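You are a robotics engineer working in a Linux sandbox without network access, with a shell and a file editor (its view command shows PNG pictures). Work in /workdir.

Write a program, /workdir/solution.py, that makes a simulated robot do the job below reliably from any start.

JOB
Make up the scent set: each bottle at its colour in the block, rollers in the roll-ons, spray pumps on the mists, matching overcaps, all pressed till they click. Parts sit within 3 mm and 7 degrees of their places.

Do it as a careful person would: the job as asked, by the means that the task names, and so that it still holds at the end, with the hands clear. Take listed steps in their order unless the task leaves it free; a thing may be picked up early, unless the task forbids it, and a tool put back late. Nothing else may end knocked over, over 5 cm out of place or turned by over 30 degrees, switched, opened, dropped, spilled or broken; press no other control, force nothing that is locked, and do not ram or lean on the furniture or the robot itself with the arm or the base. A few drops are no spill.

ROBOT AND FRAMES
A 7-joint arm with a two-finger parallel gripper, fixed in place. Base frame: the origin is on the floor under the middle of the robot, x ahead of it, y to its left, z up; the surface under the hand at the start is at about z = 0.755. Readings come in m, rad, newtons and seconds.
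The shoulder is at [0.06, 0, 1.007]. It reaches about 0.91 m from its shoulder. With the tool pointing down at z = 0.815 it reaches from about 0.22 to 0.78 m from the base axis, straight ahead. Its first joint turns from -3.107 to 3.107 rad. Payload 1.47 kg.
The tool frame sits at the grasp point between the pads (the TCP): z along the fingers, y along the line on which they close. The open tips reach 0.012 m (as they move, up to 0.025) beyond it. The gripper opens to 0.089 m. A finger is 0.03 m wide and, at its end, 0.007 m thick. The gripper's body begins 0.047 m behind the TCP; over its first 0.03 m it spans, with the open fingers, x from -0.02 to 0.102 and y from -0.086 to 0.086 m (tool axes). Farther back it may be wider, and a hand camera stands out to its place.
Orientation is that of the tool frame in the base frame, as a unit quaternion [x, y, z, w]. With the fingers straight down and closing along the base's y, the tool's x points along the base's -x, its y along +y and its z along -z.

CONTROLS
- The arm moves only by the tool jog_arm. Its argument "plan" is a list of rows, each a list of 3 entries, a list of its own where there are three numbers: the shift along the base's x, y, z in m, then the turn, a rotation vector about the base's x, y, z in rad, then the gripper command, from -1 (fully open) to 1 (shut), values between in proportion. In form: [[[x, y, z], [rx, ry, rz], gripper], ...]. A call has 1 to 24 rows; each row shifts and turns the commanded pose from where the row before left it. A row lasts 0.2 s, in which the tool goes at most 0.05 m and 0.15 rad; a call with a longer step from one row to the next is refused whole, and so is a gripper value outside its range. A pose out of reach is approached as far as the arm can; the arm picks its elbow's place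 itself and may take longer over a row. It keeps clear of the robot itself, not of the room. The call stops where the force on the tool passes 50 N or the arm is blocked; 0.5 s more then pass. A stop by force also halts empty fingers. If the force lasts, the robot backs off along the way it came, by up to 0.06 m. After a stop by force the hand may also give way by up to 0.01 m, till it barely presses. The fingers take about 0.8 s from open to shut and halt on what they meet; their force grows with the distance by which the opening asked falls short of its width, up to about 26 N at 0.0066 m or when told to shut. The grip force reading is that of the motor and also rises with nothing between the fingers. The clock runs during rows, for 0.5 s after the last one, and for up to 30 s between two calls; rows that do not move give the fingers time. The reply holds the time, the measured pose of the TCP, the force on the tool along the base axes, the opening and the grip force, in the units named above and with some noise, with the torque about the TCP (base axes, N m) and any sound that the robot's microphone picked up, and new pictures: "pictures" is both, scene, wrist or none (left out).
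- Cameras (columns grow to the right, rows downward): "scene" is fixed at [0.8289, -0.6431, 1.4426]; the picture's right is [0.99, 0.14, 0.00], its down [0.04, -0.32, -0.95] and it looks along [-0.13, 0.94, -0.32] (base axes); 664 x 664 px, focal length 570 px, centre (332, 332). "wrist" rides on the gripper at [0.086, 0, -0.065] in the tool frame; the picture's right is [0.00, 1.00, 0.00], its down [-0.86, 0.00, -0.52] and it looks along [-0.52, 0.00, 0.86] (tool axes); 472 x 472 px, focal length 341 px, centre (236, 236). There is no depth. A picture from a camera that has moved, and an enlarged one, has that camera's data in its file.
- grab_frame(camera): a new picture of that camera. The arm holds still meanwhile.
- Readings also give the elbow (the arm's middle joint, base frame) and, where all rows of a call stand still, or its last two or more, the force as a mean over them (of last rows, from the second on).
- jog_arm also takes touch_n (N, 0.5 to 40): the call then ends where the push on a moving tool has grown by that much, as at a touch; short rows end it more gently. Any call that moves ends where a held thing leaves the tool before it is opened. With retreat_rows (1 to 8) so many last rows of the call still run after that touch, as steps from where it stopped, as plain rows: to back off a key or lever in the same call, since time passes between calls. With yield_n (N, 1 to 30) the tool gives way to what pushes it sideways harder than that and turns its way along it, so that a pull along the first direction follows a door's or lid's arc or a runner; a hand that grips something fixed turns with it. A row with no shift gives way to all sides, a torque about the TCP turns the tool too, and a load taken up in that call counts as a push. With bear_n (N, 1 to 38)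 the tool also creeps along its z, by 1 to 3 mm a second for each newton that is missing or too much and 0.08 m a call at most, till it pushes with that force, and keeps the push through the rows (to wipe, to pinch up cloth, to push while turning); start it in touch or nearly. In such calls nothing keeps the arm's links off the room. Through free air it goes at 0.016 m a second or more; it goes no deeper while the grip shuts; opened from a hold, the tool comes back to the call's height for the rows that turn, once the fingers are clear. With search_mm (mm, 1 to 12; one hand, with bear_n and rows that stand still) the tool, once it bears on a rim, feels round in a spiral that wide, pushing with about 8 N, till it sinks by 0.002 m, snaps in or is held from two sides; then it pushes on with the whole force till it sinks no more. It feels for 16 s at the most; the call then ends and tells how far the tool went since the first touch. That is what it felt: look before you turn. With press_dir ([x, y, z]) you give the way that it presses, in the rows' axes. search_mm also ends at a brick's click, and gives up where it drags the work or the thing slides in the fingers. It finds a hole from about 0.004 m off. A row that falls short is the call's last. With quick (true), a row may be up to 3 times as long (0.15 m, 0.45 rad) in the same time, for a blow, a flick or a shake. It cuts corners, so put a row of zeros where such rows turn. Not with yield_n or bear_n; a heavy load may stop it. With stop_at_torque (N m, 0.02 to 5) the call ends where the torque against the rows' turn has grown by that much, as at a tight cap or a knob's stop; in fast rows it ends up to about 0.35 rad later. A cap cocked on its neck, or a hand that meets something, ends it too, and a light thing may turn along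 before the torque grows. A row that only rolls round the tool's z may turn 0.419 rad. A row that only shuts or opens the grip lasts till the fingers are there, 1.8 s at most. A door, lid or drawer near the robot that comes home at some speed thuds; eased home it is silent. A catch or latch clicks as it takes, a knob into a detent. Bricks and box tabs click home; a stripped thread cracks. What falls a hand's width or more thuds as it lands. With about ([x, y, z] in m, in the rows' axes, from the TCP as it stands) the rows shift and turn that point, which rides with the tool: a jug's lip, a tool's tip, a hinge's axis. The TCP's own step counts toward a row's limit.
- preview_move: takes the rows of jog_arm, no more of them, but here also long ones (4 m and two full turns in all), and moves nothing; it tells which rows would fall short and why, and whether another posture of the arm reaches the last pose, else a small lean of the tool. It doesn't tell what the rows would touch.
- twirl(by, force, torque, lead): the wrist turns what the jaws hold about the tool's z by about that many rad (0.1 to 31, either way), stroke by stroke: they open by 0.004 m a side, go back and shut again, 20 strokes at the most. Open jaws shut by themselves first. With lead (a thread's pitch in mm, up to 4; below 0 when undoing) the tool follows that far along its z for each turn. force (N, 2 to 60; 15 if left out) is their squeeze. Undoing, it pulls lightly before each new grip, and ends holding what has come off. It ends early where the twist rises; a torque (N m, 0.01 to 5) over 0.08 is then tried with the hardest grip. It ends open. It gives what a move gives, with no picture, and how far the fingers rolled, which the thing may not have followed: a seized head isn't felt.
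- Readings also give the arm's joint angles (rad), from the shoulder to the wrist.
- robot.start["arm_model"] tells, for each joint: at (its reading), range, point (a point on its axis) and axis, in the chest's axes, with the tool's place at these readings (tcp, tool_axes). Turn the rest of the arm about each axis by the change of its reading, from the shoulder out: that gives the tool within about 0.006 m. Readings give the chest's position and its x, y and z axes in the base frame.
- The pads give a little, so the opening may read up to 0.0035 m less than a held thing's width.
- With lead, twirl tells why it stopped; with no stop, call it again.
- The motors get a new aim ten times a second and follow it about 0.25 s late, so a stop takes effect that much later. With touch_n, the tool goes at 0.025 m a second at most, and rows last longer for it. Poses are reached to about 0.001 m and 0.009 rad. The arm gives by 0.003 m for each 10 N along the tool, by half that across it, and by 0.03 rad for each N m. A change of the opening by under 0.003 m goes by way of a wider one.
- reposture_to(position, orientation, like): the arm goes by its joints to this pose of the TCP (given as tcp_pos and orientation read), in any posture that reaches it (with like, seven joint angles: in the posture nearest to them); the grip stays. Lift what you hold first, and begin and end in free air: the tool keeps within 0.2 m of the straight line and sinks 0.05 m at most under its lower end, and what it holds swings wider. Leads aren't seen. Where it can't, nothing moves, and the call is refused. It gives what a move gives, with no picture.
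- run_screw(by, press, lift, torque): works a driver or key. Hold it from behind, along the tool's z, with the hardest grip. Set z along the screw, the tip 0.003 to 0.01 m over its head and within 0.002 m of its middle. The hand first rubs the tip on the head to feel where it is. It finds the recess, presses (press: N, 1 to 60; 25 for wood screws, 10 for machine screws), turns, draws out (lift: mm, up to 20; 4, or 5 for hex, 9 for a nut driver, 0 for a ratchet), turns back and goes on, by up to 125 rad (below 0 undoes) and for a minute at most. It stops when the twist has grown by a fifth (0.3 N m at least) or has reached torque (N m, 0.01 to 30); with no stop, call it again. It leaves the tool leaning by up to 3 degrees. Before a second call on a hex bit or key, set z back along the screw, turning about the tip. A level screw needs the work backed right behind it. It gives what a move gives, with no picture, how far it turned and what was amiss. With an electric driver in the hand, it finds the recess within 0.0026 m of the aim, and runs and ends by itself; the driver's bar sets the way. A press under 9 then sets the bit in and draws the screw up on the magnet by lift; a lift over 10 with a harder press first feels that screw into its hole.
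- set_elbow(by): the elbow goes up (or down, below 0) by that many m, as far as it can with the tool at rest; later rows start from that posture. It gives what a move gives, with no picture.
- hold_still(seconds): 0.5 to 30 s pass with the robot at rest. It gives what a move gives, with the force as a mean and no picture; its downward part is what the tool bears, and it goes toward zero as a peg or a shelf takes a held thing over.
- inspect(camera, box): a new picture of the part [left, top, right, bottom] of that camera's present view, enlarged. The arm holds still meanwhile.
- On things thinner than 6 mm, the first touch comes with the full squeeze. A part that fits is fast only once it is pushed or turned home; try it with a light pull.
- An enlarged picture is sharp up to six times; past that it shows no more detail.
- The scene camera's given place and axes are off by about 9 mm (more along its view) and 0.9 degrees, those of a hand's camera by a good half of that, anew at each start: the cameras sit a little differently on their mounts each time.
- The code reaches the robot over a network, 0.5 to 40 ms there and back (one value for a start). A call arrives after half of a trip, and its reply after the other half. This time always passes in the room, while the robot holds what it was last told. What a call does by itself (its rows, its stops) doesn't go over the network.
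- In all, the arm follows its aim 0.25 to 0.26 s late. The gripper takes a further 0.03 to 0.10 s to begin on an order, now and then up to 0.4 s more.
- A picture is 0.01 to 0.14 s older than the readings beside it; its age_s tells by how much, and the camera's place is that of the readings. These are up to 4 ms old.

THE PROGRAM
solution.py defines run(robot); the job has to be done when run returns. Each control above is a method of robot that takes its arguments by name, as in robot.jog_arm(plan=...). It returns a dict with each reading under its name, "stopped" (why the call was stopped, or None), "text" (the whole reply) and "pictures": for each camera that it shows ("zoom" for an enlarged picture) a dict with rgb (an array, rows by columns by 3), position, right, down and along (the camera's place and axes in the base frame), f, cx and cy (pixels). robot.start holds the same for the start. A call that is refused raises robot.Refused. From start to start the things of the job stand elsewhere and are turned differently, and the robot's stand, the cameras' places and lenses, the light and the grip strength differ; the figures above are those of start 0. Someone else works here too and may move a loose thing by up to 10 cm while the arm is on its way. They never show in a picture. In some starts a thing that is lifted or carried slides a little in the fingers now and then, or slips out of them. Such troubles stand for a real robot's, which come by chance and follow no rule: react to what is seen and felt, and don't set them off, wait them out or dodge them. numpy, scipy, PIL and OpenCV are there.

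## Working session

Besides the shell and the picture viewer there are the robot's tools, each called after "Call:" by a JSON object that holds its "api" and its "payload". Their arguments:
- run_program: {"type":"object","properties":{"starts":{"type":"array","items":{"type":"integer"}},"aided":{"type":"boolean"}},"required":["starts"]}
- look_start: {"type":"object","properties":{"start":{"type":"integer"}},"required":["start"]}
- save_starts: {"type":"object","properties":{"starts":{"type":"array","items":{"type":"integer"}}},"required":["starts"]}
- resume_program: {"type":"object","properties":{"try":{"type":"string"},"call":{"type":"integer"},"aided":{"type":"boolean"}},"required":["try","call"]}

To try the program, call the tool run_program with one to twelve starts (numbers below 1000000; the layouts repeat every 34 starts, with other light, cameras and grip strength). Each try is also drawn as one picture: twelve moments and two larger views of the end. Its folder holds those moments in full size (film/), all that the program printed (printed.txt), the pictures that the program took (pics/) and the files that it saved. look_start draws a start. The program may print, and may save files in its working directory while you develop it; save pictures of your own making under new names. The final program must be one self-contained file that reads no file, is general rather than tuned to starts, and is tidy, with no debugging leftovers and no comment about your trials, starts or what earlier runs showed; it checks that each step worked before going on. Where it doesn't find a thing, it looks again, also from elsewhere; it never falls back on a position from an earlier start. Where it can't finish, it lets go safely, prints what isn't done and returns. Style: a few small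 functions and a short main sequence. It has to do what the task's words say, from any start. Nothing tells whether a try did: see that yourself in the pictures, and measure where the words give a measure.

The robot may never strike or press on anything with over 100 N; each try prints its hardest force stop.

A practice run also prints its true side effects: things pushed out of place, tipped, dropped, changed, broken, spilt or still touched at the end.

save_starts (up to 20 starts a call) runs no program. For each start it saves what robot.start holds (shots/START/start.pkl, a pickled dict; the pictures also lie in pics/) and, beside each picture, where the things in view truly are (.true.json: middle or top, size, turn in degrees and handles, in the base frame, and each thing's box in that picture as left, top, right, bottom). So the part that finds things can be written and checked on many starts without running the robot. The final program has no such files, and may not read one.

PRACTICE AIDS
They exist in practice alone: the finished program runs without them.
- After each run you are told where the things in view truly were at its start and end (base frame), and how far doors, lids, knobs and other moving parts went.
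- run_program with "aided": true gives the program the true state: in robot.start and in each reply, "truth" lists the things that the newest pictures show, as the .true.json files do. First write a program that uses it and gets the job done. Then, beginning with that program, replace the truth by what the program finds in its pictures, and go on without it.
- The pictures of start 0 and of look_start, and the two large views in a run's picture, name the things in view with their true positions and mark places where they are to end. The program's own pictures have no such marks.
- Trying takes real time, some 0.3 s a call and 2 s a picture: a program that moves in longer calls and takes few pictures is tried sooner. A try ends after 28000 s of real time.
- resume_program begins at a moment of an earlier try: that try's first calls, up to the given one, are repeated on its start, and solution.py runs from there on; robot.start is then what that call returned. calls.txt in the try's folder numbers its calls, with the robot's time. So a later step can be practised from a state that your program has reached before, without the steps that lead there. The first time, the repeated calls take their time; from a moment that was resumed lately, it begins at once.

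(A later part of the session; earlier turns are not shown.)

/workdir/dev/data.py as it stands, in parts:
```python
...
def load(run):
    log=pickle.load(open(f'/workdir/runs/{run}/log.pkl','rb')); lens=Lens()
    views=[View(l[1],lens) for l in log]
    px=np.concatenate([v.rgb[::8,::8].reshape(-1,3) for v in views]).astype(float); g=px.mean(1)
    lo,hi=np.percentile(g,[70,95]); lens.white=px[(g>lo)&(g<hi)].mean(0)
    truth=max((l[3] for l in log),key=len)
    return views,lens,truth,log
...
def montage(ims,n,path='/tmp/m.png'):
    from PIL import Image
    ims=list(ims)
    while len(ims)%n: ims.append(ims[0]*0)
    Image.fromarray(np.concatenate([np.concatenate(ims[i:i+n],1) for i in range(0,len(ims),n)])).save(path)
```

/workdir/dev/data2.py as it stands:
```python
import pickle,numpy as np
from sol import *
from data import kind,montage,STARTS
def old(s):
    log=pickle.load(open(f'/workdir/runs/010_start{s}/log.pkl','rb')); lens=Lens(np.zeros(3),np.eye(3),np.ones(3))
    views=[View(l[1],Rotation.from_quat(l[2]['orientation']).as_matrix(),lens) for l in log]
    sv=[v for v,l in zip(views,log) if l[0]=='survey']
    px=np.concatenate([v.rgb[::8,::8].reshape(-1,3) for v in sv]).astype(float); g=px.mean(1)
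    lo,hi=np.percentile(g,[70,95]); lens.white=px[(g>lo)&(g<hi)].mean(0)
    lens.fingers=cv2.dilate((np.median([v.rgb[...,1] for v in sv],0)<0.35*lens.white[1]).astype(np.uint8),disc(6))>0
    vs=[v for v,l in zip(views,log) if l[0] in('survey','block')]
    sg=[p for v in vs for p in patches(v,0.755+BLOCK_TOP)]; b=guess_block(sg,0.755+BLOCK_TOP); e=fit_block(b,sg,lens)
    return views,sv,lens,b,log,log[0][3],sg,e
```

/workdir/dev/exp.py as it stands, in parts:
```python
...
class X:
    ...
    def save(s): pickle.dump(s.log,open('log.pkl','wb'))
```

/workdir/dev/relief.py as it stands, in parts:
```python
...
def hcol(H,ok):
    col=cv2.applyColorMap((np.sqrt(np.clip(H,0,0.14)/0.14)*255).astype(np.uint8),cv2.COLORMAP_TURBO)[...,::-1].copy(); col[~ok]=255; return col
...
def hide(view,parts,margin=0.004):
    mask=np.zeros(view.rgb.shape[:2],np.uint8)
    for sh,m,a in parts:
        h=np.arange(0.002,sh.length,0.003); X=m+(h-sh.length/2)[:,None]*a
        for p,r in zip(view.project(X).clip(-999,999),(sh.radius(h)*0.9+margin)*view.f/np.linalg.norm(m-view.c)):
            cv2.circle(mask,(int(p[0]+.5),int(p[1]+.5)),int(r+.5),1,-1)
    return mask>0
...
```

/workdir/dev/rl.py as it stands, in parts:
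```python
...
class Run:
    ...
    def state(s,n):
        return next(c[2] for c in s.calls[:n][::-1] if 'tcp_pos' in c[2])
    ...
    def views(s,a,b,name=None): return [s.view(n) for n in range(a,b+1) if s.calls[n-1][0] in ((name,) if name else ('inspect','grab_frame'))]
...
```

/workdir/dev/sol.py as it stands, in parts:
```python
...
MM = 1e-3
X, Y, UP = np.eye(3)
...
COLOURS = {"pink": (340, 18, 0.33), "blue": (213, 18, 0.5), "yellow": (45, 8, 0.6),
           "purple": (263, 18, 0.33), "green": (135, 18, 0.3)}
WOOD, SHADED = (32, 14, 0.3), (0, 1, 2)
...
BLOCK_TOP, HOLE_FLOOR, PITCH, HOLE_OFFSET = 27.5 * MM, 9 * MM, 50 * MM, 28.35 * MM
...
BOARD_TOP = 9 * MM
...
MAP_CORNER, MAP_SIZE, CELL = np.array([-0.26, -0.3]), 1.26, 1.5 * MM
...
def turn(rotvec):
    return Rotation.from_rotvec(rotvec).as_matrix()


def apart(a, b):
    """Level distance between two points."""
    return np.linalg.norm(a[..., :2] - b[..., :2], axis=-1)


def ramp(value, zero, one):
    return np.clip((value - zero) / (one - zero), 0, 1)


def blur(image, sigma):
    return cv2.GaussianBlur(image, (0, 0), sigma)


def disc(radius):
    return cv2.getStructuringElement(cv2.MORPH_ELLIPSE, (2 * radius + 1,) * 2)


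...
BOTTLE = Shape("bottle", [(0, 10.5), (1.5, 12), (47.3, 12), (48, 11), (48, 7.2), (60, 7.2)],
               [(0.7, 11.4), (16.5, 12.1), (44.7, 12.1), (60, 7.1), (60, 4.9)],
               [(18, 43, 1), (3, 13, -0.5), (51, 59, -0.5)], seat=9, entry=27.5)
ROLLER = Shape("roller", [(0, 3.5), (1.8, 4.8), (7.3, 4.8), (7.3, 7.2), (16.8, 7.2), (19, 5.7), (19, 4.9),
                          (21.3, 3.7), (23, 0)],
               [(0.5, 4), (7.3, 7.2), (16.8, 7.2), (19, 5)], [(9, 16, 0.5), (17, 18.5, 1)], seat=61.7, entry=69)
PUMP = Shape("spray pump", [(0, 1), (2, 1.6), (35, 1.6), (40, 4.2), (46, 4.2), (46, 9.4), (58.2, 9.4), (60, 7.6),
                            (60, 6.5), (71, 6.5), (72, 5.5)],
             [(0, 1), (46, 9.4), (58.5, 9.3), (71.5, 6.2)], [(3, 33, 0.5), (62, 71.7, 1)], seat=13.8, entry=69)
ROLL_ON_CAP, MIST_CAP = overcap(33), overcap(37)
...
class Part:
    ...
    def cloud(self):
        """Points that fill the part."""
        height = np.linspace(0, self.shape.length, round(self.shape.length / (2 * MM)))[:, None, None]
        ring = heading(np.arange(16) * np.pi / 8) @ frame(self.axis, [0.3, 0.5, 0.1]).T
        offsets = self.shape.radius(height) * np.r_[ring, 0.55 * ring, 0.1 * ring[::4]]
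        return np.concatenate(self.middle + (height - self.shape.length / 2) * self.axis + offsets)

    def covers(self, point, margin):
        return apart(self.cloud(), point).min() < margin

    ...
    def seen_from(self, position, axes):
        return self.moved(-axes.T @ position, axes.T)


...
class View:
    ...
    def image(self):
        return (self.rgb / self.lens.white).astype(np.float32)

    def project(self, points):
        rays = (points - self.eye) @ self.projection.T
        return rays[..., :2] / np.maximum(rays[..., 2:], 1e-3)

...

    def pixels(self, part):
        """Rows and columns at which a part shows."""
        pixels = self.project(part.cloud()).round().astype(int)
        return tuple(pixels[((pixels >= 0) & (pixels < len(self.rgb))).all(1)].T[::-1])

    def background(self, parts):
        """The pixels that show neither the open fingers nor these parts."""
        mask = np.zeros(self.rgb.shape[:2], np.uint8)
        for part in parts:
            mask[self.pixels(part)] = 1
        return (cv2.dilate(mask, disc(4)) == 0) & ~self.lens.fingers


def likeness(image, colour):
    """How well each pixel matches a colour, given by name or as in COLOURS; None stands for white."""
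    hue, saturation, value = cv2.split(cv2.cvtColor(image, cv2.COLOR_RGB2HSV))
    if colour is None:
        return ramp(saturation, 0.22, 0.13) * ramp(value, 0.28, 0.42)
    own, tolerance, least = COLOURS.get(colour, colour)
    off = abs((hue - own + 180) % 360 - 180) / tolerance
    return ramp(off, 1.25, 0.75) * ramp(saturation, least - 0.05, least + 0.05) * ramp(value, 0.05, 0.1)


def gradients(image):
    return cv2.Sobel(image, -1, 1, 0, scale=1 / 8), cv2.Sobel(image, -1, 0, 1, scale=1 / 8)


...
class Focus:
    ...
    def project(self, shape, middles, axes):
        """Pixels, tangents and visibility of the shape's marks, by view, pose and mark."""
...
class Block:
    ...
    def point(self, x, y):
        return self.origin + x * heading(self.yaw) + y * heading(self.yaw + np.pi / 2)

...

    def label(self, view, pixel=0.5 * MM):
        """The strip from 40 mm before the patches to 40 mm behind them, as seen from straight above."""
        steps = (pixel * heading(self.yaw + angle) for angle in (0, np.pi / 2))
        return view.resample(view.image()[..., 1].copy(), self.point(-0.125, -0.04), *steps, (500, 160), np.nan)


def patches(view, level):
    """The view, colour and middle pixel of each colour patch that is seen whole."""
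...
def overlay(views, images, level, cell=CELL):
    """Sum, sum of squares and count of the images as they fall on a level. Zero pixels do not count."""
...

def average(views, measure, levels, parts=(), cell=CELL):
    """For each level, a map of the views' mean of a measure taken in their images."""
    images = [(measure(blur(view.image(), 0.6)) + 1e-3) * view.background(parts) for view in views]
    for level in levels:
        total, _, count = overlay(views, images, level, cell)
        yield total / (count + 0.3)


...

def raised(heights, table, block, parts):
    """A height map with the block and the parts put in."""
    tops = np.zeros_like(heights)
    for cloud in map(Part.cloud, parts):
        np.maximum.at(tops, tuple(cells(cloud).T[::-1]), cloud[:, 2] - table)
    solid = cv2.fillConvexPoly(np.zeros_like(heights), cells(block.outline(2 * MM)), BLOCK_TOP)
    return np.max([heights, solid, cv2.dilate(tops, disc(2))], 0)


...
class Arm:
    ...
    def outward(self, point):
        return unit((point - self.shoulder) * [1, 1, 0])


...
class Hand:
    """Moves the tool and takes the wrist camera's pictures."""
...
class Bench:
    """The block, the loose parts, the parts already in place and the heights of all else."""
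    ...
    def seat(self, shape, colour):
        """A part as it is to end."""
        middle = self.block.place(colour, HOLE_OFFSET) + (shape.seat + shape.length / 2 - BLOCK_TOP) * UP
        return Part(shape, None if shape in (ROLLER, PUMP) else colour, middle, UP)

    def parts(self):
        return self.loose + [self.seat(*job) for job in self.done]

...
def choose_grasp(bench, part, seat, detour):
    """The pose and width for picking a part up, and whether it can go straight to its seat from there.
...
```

View /tmp/m.png

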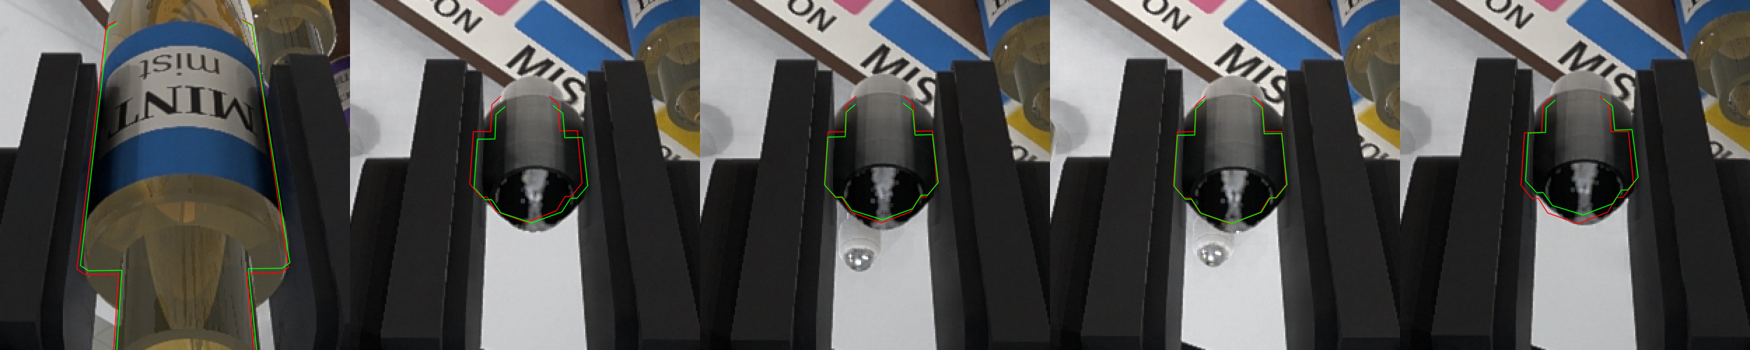

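```bash
cd /workdir/dev; cat > t24.py <<'EOF'
from rl import *
from relief import hcol
class R: pass
def mk(d,f):
    r=R(); r.start=pickle.load(open(f'/workdir/runs/{d}/start.pkl','rb')); r.start['pictures']['wrist']['rgb']=np.zeros((472,472,3)); hand=Hand(r); b=Bench(hand)
    b.block,hand.table,b.heights,b.bare,b.loose,b.done,*rest=pickle.load(open(f'/workdir/runs/{d}/{f}.pkl','rb'))
    S=lambda s:next(x for x in (BOTTLE,ROLLER,PUMP,ROLL_ON_CAP,MIST_CAP) if x.length==s.length)
    for p in b.loose: p.shape=S(p.shape)
    b.done=[(S(s),c) for s,c in b.done]
    return b,rest
def gd(p,r):
    c,pos,ax,w,d=r; h=p.seen_from(pos,ax)
    return ('cost %.2f'%c,'direct' if d else 'RESTAGE','w',round(w*1e3),'tilt %.0f'%np.degrees(np.arccos(-ax[2,2].clip(-1,1))),'roll %.0f'%np.degrees(np.arcsin(ax[2,1])),'a %.0f'%np.degrees(np.arctan2(h.axis[0],-h.axis[2])),h.middle*1e3)
def bench(a,b,k=1.3):
    ang=np.arctan2(b.origin[1],b.origin[0]-.06)-np.pi/2; c,s=np.cos(ang),np.sin(ang); M=np.array([[c,s,0],[s,-c,0]])*k
    M[:,2]=np.array([450,200])-M[:,:2]@((b.origin[:2]-MAP_CORNER)/CELL)
    return cv2.warpAffine(a,M,(900,420),flags=cv2.INTER_NEAREST)
def hm(b):
    H=raised(b.heights,b.hand.table,b.block,b.parts()); im=hcol(H,H>0); im[(H==0)&b.bare]=(90,90,90); return bench(im,b.block)
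if __name__=='__main__':
    b,_=mk('011_start27','survey365'); p=[p for p in b.loose if p.shape is BOTTLE][0]
    p.middle=np.array([.2515,.3675,.7675]); o=b.hand.arm.outward(p.middle)
    for a in range(0,360,45):
        p.axis=turn(np.radians(a)*UP)@o
        print(a,*gd(p,choose_grasp(b,p,b.seat(BOTTLE,'blue'),9)))
    montage([hm(b),hm(mk('011_start27','survey195')[0]),hm(mk('011_start1','survey345')[0]),hm(mk('011_start1','survey1944')[0])],2)
EOF
python t24.py
```

```text
0 cost 6.47 direct w 24 tilt 30 roll -0 a 60 [-7.   0.  26.5]
45 cost 1.97 direct w 24 tilt 38 roll 0 a -52 [ 4.   0.  27.5]
90 cost 1.83 direct w 24 tilt 60 roll 0 a -30 [-2.   0.  27.5]
135 cost 1.91 direct w 24 tilt 38 roll 0 a 53 [-4.   0.  27.5]
180 cost 2.98 direct w 24 tilt 47 roll 15 a -45 [-2.   0.  31.5]
225 cost 4.20 direct w 24 tilt 38 roll -0 a -52 [ 4.   0.  27.5]
270 cost 2.38 direct w 24 tilt 45 roll -0 a -45 [ 2.   0.  27.5]
315 cost 1.97 direct w 24 tilt 38 roll 0 a -53 [ 4.   0.  27.5]
```

View /tmp/m.png

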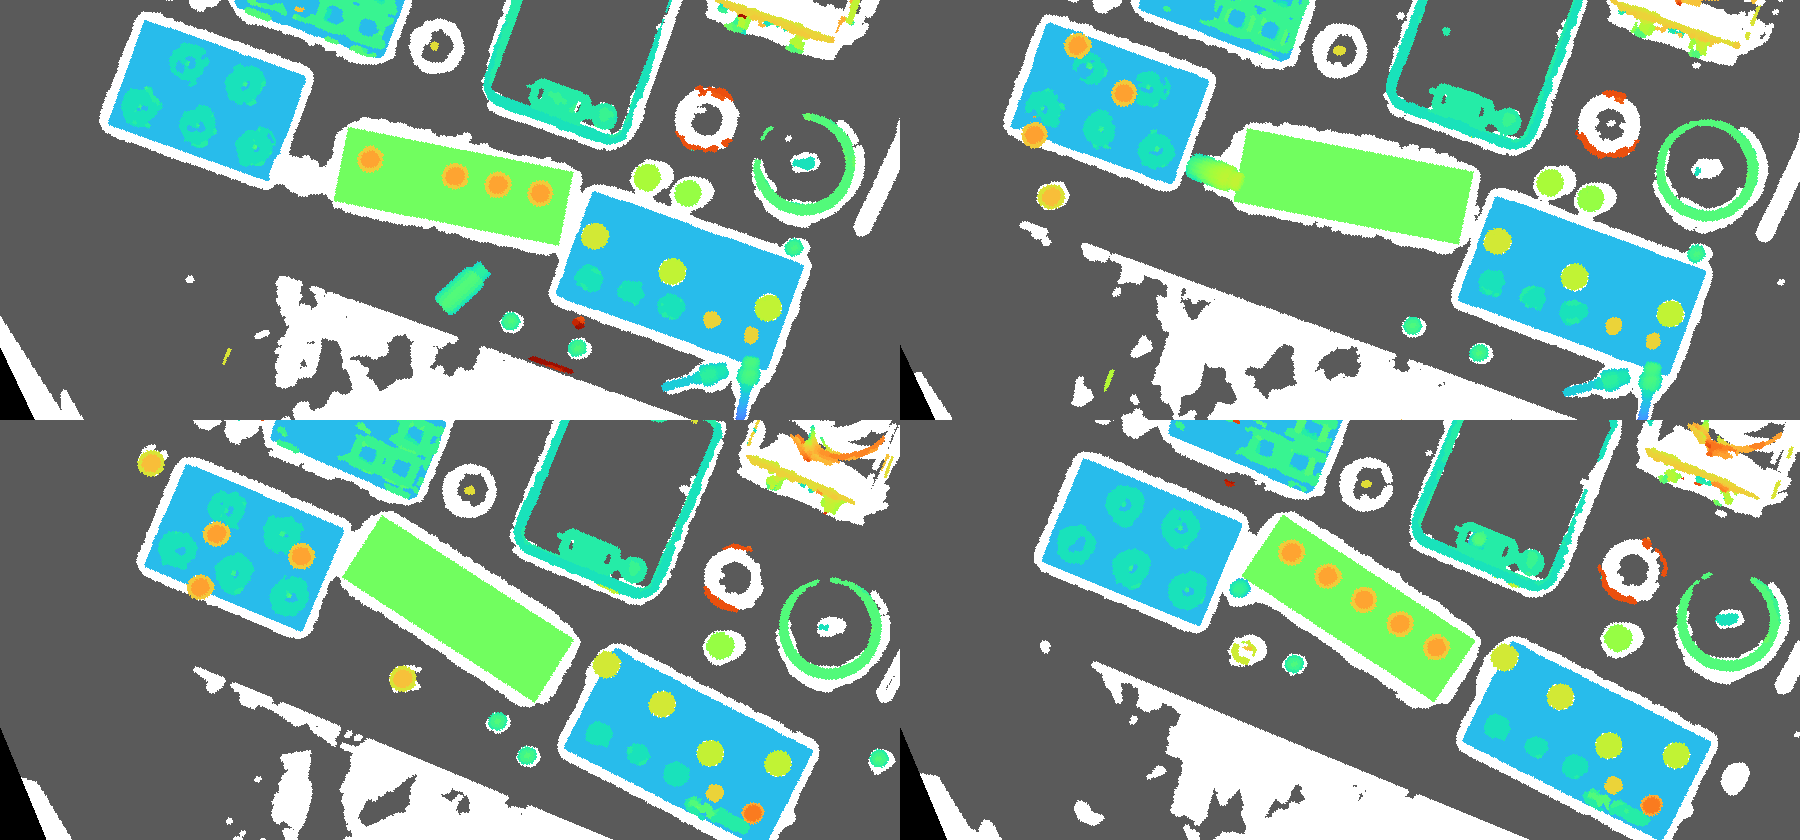

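```bash
cd /workdir/dev; cat > t25.py <<'EOF'
from t24 import *
L=[(mk(d,f)[0],d+f) for d,f in [('011_start27','survey365'),('011_start27','survey195'),('011_start1','survey345'),('011_start1','survey1944'),('011_start1','survey941'),('011_start1','survey2838')]]
import t20
L+=[(t20.mk(s),str(s)) for s in (0,8,12,5)]
for b,name in L:
    n,lab,st,cen=cv2.connectedComponentsWithStats((b.heights>0.04).astype(np.uint8)); out=[]
    for i in range(1,n):
        m=lab==i; p=MAP_CORNER+cen[i]*CELL
        if apart(p,b.hand.arm.shoulder)<0.8 and b.bare[m].mean()>0.05: out.append('(%d,%d) h%d a%d b%.2f'%(*(p*1e3),b.heights[m].max()*1e3,m.sum(),b.bare[m].mean()))
    print(name,'; '.join(out))
montage([hm(b) for b,_ in L[-4:]],2)
EOF
python -W ignore t25.py
```

```text
011_start27survey365 (304,243) h134 a143 b1.00; (354,273) h130 a75 b1.00; (564,399) h94 a136 b0.35; (597,388) h94 a37 b0.19; (-28,413) h48 a33 b1.00; (610,445) h98 a173 b0.29; (341,633) h51 a36 b1.00
011_start27survey195 (571,399) h106 a276 b0.35; (608,449) h94 a106 b0.30; (342,632) h51 a60 b1.00
011_start1survey345 (561,404) h94 a165 b0.46; (606,453) h94 a70 b0.79; (344,631) h51 a46 b1.00
011_start1survey1944 (560,408) h94 a205 b0.46; (624,416) h94 a73 b0.99; (616,444) h94 a52 b0.48; (343,632) h51 a39 b1.00; (197,693) h122 a30 b1.00
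011_start1survey941 (568,401) h94 a266 b0.41; (623,432) h94 a59 b0.97; (605,454) h94 a66 b0.68; (535,470) h98 a19 b0.16
011_start1survey2838 (612,402) h102 a205 b0.57; (560,408) h94 a180 b0.41; (613,444) h102 a136 b0.26; (582,456) h106 a90 b0.66; (651,511) h94 a8 b0.88; (343,631) h51 a47 b1.00
0 (361,272) h126 a281 b1.00; (704,263) h54 a15 b0.73; (309,316) h66 a62 b1.00; (664,381) h94 a233 b0.84; (718,363) h98 a66 b0.48; (724,405) h94 a130 b0.70; (634,396) h126 a2 b1.00; (680,420) h94 a99 b0.54; (536,422) h63 a2 b1.00; (307,440) h126 a9 b1.00; (495,458) h66 a138 b0.59; (481,477) h63 a9 b1.00; (448,597) h51 a53 b1.00; (-134,760) h63 a2 b1.00
8 (824,-195) h70 a2 b1.00; (831,-187) h70 a5 b1.00; (835,-169) h118 a107 b1.00; (704,201) h54 a5 b0.40; (670,295) h106 a248 b0.52; (706,282) h94 a18 b0.44; (729,308) h98 a24 b1.00; (721,327) h98 a6 b0.33; (655,329) h94 a4 b1.00; (730,335) h86 a30 b1.00; (486,373) h134 a288 b0.46; (688,356) h94 a16 b0.81; (489,390) h48 a6 b1.00; (494,400) h66 a36 b1.00; (268,449) h134 a13 b0.15; (448,527) h54 a50 b0.98; (-151,629) h51 a22 b1.00; (-87,779) h130 a21 b1.00; (-46,784) h106 a8 b1.00
12 (834,-196) h51 a88 b0.95; (829,-179) h102 a30 b1.00; (841,-166) h102 a6 b1.00; (478,263) h78 a6 b1.00; (672,289) h94 a106 b0.83; (498,284) h78 a36 b1.00; (717,286) h98 a6 b1.00; (726,302) h98 a35 b0.63; (659,316) h70 a5 b0.80; (687,316) h42 a7 b1.00; (661,333) h94 a10 b1.00; (730,335) h90 a16 b1.00; (676,349) h98 a18 b0.67; (494,374) h106 a142 b0.19; (475,398) h94 a8 b1.00; (493,412) h51 a15 b0.27; (482,418) h60 a12 b1.00; (278,485) h57 a26 b1.00; (449,526) h51 a49 b1.00; (-67,773) h45 a9 b1.00
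5 (839,-119) h102 a2 b1.00; (393,290) h54 a16 b0.81; (378,308) h134 a105 b1.00; (749,301) h45 a5 b1.00; (701,406) h94 a167 b0.63; (741,388) h102 a31 b0.71; (707,450) h94 a67 b0.70; (163,455) h106 a5 b1.00; (578,461) h78 a20 b1.00; (571,473) h70 a11 b1.00; (519,500) h63 a38 b0.11; (558,497) h66 a17 b0.12; (534,497) h48 a11 b1.00; (188,545) h130 a18 b1.00; (-158,629) h42 a32 b1.00; (485,633) h51 a58 b1.00; (-123,664) h42 a40 b1.00; (-107,680) h42 a3 b1.00; (-203,741) h42 a3 b1.00; (-195,749) h42 a4 b1.00
```

View /tmp/m.png

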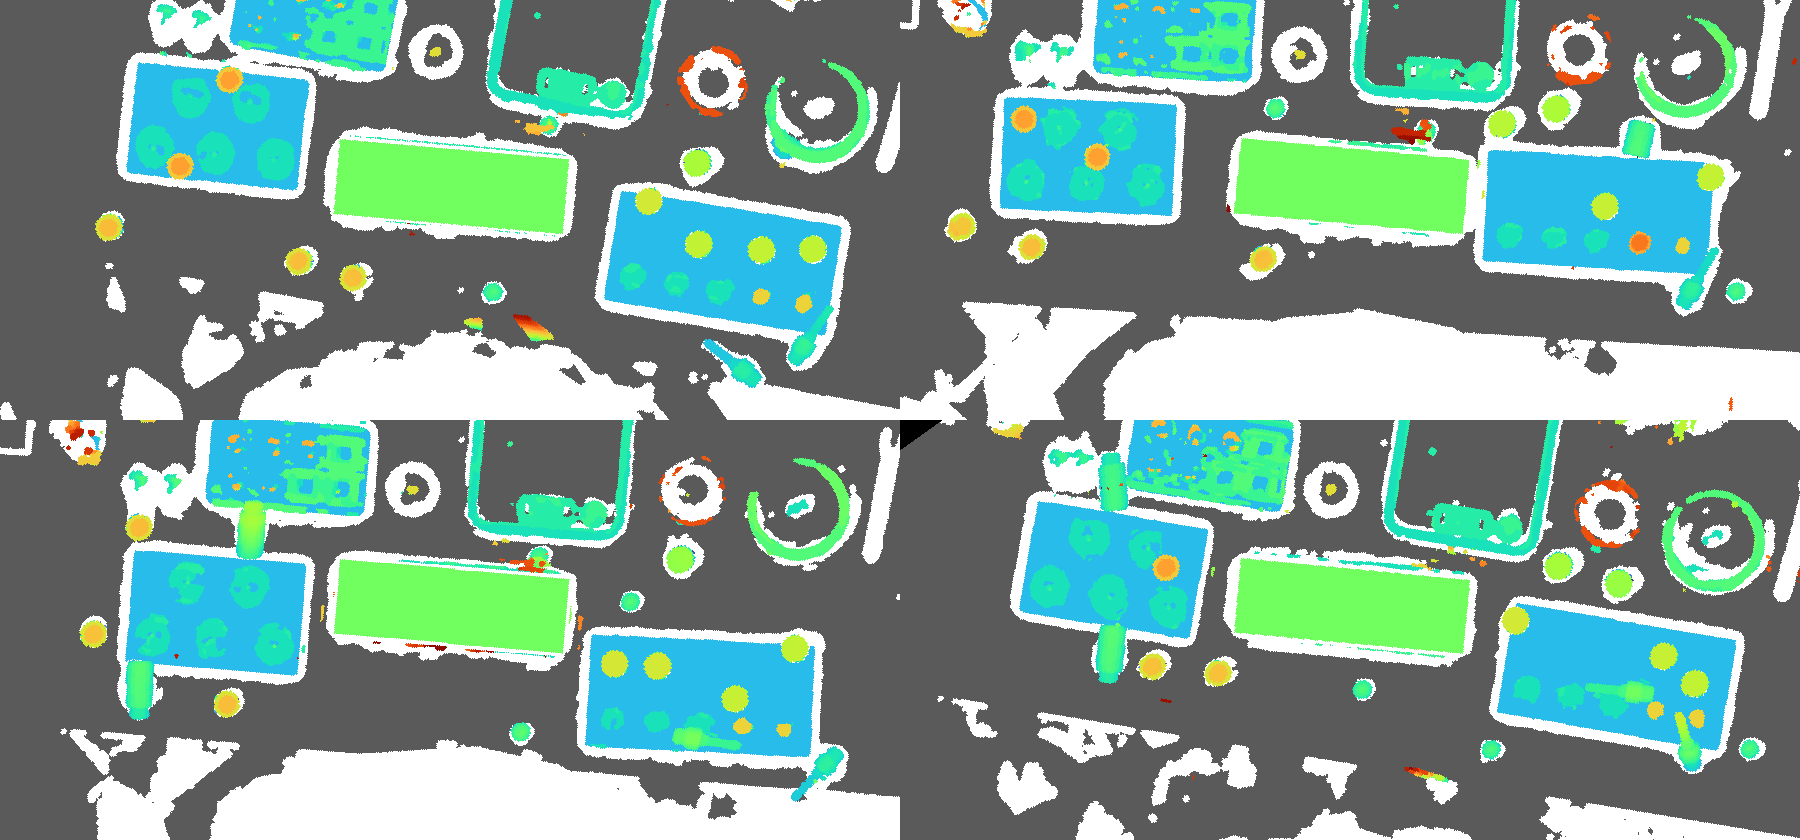

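```bash
cd /workdir/dev; python - <<'EOF'
s=open('sol.py').read()
i=s.index("    def pixels(self, part):"); j=s.index("def likeness(")
s=s[:i]+'''    def background(self, points, margin=4):
        """The pixels that show neither the open fingers nor these points."""
        mask, pixels = np.zeros(self.rgb.shape[:2], np.uint8), self.project(points).round().astype(int)
        mask[tuple(pixels[((pixels >= 0) & (pixels < len(mask))).all(1)].T[::-1])] = 1
        return (cv2.dilate(mask, disc(margin)) == 0) & ~self.lens.fingers


'''+s[j:]
i=s.index("def average("); j=s.index("def raised(")
s=s[:i]+'''def places(mask, levels, cell=CELL):
    """The points of a map's chosen cells, at one level or at a level for each cell."""
    return np.c_[MAP_CORNER + cell * np.argwhere(mask)[:, ::-1], np.broadcast_to(levels, mask.shape)[mask]]


def average(views, measure, levels, known, cell=CELL):
    """For each level, a map of the views' mean of a measure, leaving out what the known points hide."""
    images = [(measure(blur(view.image(), 0.6)) + 1e-3) * view.background(known) for view in views]
    for level in levels:
        total, _, count = overlay(views, images, level, cell)
        yield total / (count + 0.3)


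def likely_spots(views, table, colour, known):
    """Places where white parts or parts of a colour may be, the likeliest first."""
    cell, levels, found = 3 * MM, table + np.array([13, 22, 32, 43, 75]) * MM, []
    measure = white_blobs if colour is None else lambda image: likeness(image, colour)
    for level, votes in zip(levels, average(views, measure, levels, known, cell)):
        votes = blur(votes, 1.3) - 0.7 * blur(votes, 8)
        peaks = (votes == cv2.dilate(votes, disc(3))) & (votes > 0.06)
        found += zip(votes[peaks], places(peaks, level, cell))
    spots = []
    for _, spot in sorted(found, key=lambda item: -item[0])[:300]:
        if not spots or apart(spot, np.array(spots)).min() > 0.018:
            spots.append(spot)
    return spots


def height_map(views, table, known):
    """Heights over the table of all that is not known: where the views' fine details coincide.

    Details that match at a low level are taken out before the high levels are tried.
    """
    details = []
    for view in views:
        grey = np.log(view.image() + 0.15).mean(2)
        details.append(np.tanh((blur(grey, 0.6) - blur(grey, 1.9)) / 0.05) * view.background(known))
    heights, best = 0.0, 0.05
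    for height in np.r_[0:66:3, 66:126:4]:
        if height == 36:
            matched = places(best > 0.25, table + heights)
            details = [detail * view.background(matched, 1) for view, detail in zip(views, details)]
        total, squares, count = overlay(views, details, table + height * MM)
        shared = blur((total * total - squares) / np.maximum(count * (count - 1), 1), 1.3)
        match = shared / (blur(squares / np.maximum(count, 1), 1.3) + 0.05) - 0.7 / np.sqrt(count + 0.1)
        heights, best = np.where(match > best, height * MM, heights), np.maximum(best, match)
    heights = cv2.medianBlur(np.where(heights > BOARD_TOP + 4 * MM, heights, 0).astype(np.float32), 3)
    _, labels, sizes, _ = cv2.connectedComponentsWithStats((heights > 0).astype(np.uint8))
    heights[sizes[labels, cv2.CC_STAT_AREA] < 20] = 0
    wood, = average(views, lambda image: likeness(image, WOOD), [table + BOARD_TOP], known)
    boards = cv2.morphologyEx((wood > 0.5).astype(np.float32), cv2.MORPH_CLOSE, disc(8))
    return np.maximum(heights, BOARD_TOP * boards)


def bare_table(views, table, known):
    """The cells in which the views show plain, bright table top."""
    def plainness(image):
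        slope = np.hypot(*gradients(blur(image[..., 1], 1)))
        return likeness(image, None) * ramp(slope, 0.03, 0.01) * ramp(image[..., 1], 0.5, 0.85)
    plain, = average(views, plainness, [table], known)
    return cv2.morphologyEx((plain > 0.55).astype(np.uint8), cv2.MORPH_CLOSE, disc(2)) > 0


'''+s[j:]
s=s.replace('''    def label(self, view''','''    def cloud(self, front=-24, back=57, depth=BLOCK_TOP):
        """Points that fill the block, or its slice between two distances in mm from the patches."""
        x, y, z = np.mgrid[-130:131:4, front:back + 1:4, 0:depth / MM + 1:4.5].reshape(3, -1, 1) * MM
        return self.point(x, y) - z * UP

    def label(self, view''')
open('sol.py','w').write(s)
EOF
cat > t26.py <<'EOF'
from t24 import *
import t20,data2,sys,time
for a in sys.argv[1:]:
    if a=='n':
        r=Run('011_start1'); b=mk('011_start1','survey345')[0]; sv=r.views(1,71)
    else:
        b=t20.mk(int(a)); sv=data2.old(int(a))[1]
    known=np.concatenate([b.block.cloud()]+[p.cloud() for p in b.parts()]); t=time.time()
    b.heights=height_map(sv,b.hand.table,known); t1=time.time(); b.bare=bare_table(sv,b.hand.table,known); t2=time.time()
    lab=b.block.cloud(-22,8,0); out=[]
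    for c in [*COLOURS,None]:
        sp=[s for s in likely_spots(sv,b.hand.table,c,lab) if apart(s,b.hand.arm.shoulder)<.88]
        out.append([next((i for i,s in enumerate(sp) if p.covers(s,0.004)),None) for p in b.loose if p.colour==c])
    print(a,'t %.1f %.1f %.1f'%(t1-t,t2-t1,time.time()-t2),out)
    Image.fromarray(hm(b)).save(f'/tmp/h{a}.png')
    if a!='n': pickle.dump((b.block,b.hand.table,b.heights,b.bare),open(f'/tmp/B{a}.pkl','wb'))
EOF
(OMP_NUM_THREADS=1 python -W ignore t26.py 0 8 n 3 16 26 > /tmp/a.txt 2>&1 & OMP_NUM_THREADS=1 python -W ignore t26.py 12 5 4 6 7 27 >/tmp/b.txt 2>&1; wait); cat /tmp/a.txt /tmp/b.txt; python -c "
from rl import *
montage([np.array(Image.open(f'/tmp/h{a}.png')) for a in '0 8 12 5 n 16'.split()],2)"
```

```text
0 t 7.5 0.7 5.6 [[1, 0], [1, 0], [1, 0], [1, 0], [1, 0], [9, 5, 3, 1, 8]]
8 t 7.2 0.8 5.4 [[1, 0], [8, 0], [1, 0], [1, 0], [1, 0], [1, 10, 5, 2, 0]]
n t 7.4 1.0 6.4 [[0, 1], [0, 1], [0, 1], [0, 1], [0, 1], [1, 2, 3, 8]]
3 t 7.0 0.8 5.4 [[1, 0], [1, 0], [1, 0], [1, 0], [1, 0], [None, 7, 1, 6, 3]]
16 t 7.7 0.8 5.5 [[1, 0], [1, 0], [1, 0], [1, 0], [1, 0], [4, 0, 1, 6, None]]
26 t 7.5 0.9 5.5 [[1, 0], [1, 0], [1, 0], [1, 0], [1, 0], [2, 1, 0, 3, 8]]
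12 t 6.4 0.9 5.3 [[1, 0], [1, 0], [1, 0], [1, 0], [1, 0], [1, 0, 4, 5, 3]]
5 t 7.3 0.9 5.8 [[1, 0], [1, 0], [1, 0], [1, 0], [1, 0], [1, 3, 2, 7, 0]]
4 t 7.1 0.8 5.2 [[1, 0], [1, 0], [1, 0], [1, 0], [1, 0], [7, 0, 2, 5, 6]]
6 t 7.4 0.8 5.2 [[1, 0], [1, 0], [1, 0], [1, 0], [1, 0], [0, 3, 5, 7, 1]]
7 t 7.3 0.9 5.8 [[1, 0], [1, 0], [1, 0], [1, 0], [3, 0], [0, 3, 2, 7, 4]]
27 t 7.0 0.9 5.3 [[1, 0], [0, 1], [1, 0], [1, 0], [1, 0], [3, 5, 0, 1, 4]]
```

View /tmp/m.png

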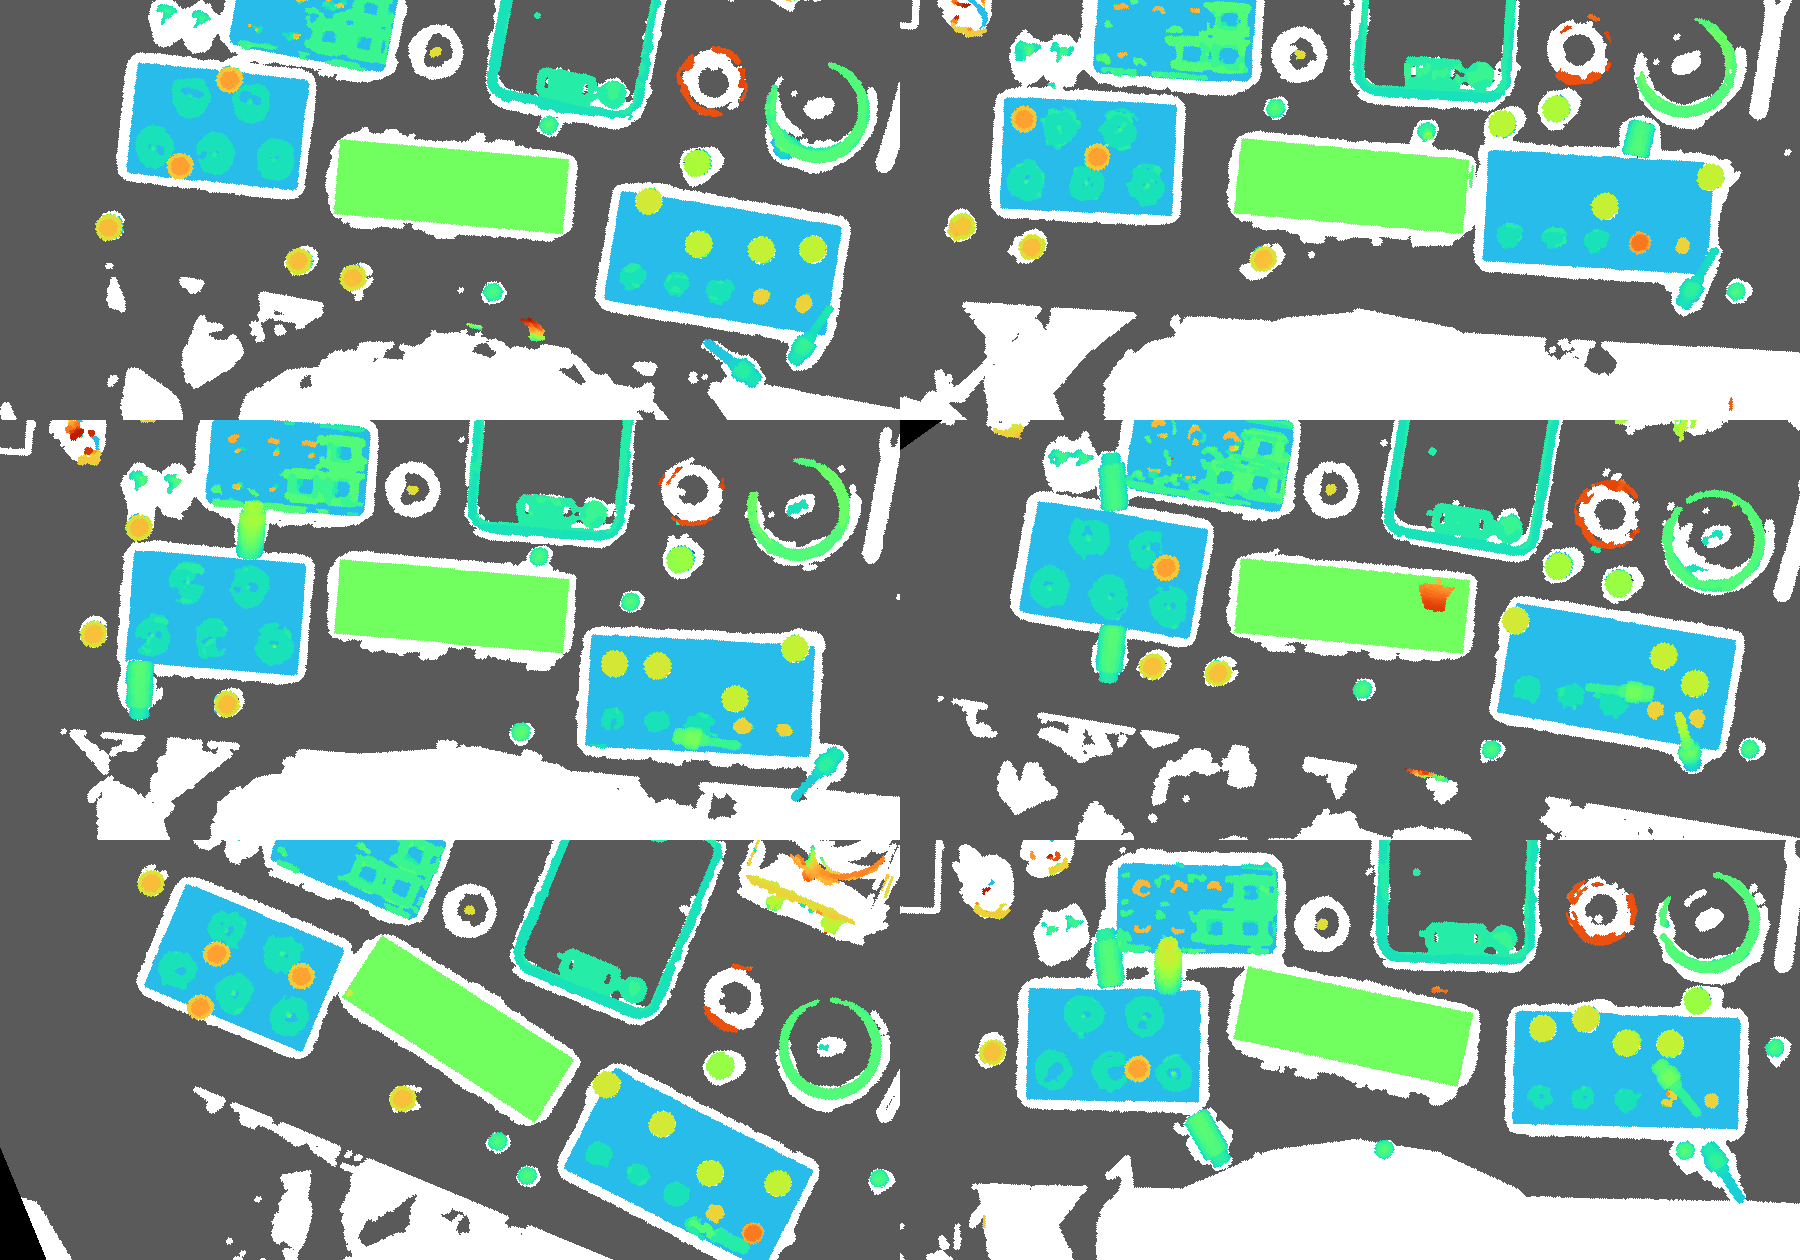

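```bash
cd /workdir/dev; python - <<'EOF'
from rl import *
np.set_printoptions(precision=2)
r=Run('011_start1')
for n,c in enumerate(r.calls):
    if 'refused' in c[2]: print(n+1,np.array(r.state(n)['joint angles']),r.state(n)['tcp_pos'],'->',np.array(c[1]['like']),np.array(c[1]['position']))
import collections
T=collections.defaultdict(list); last=0
for c in r.calls[:460]:
    if 'clock' in c[2]: T[c[0]+('T' if 'touch_n' in c[1] else 'B' if 'bear_n' in c[1] else '')].append(c[2]['clock']-last); last=c[2]['clock']
print({k:(len(v),round(np.median(v),1)) for k,v in T.items()})
d=[np.abs(np.array(c[1]['like'])-c[2]['joint angles']).max() for c in r.calls if c[0]=='reposture_to' and 'refused' not in c[2]]; print(np.percentile(d,[50,90,99,100]))
EOF
sed -n '/^class Bench/,$p' sol.py | head -5; grep -n "def \|^class " sol.py | sed -n '60,200p' | tr '\n' ' ' | cut -c1-100
```

```text
712 [ 0.46  0.86  0.01  0.97 -0.04  0.86 -1.53] [0.7622, 0.3468, 0.9552] -> [ 2.12 -0.66 -0.    2.71 -0.    1.09 -1.47] [-0.08  0.24  0.93]
{'jog_arm': (57, np.float64(1.3)), 'reposture_to': (188, np.float64(2.6)), 'jog_armT': (22, np.float64(2.1)), 'jog_armB': (5, np.float64(17.1))}
[0.02 0.08 0.19 0.28]
class Bench:
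    """The block, the loose parts, the parts already in place and the heights of all else."""

    def __init__(self, hand):
        self.hand, self.block, self.loose, self.done, self.mishaps = hand, None, [], [], []
450:def fit_block(block, sightings, lens=None): 452:    def misses(x): 463:def read_mists(block, vie
```

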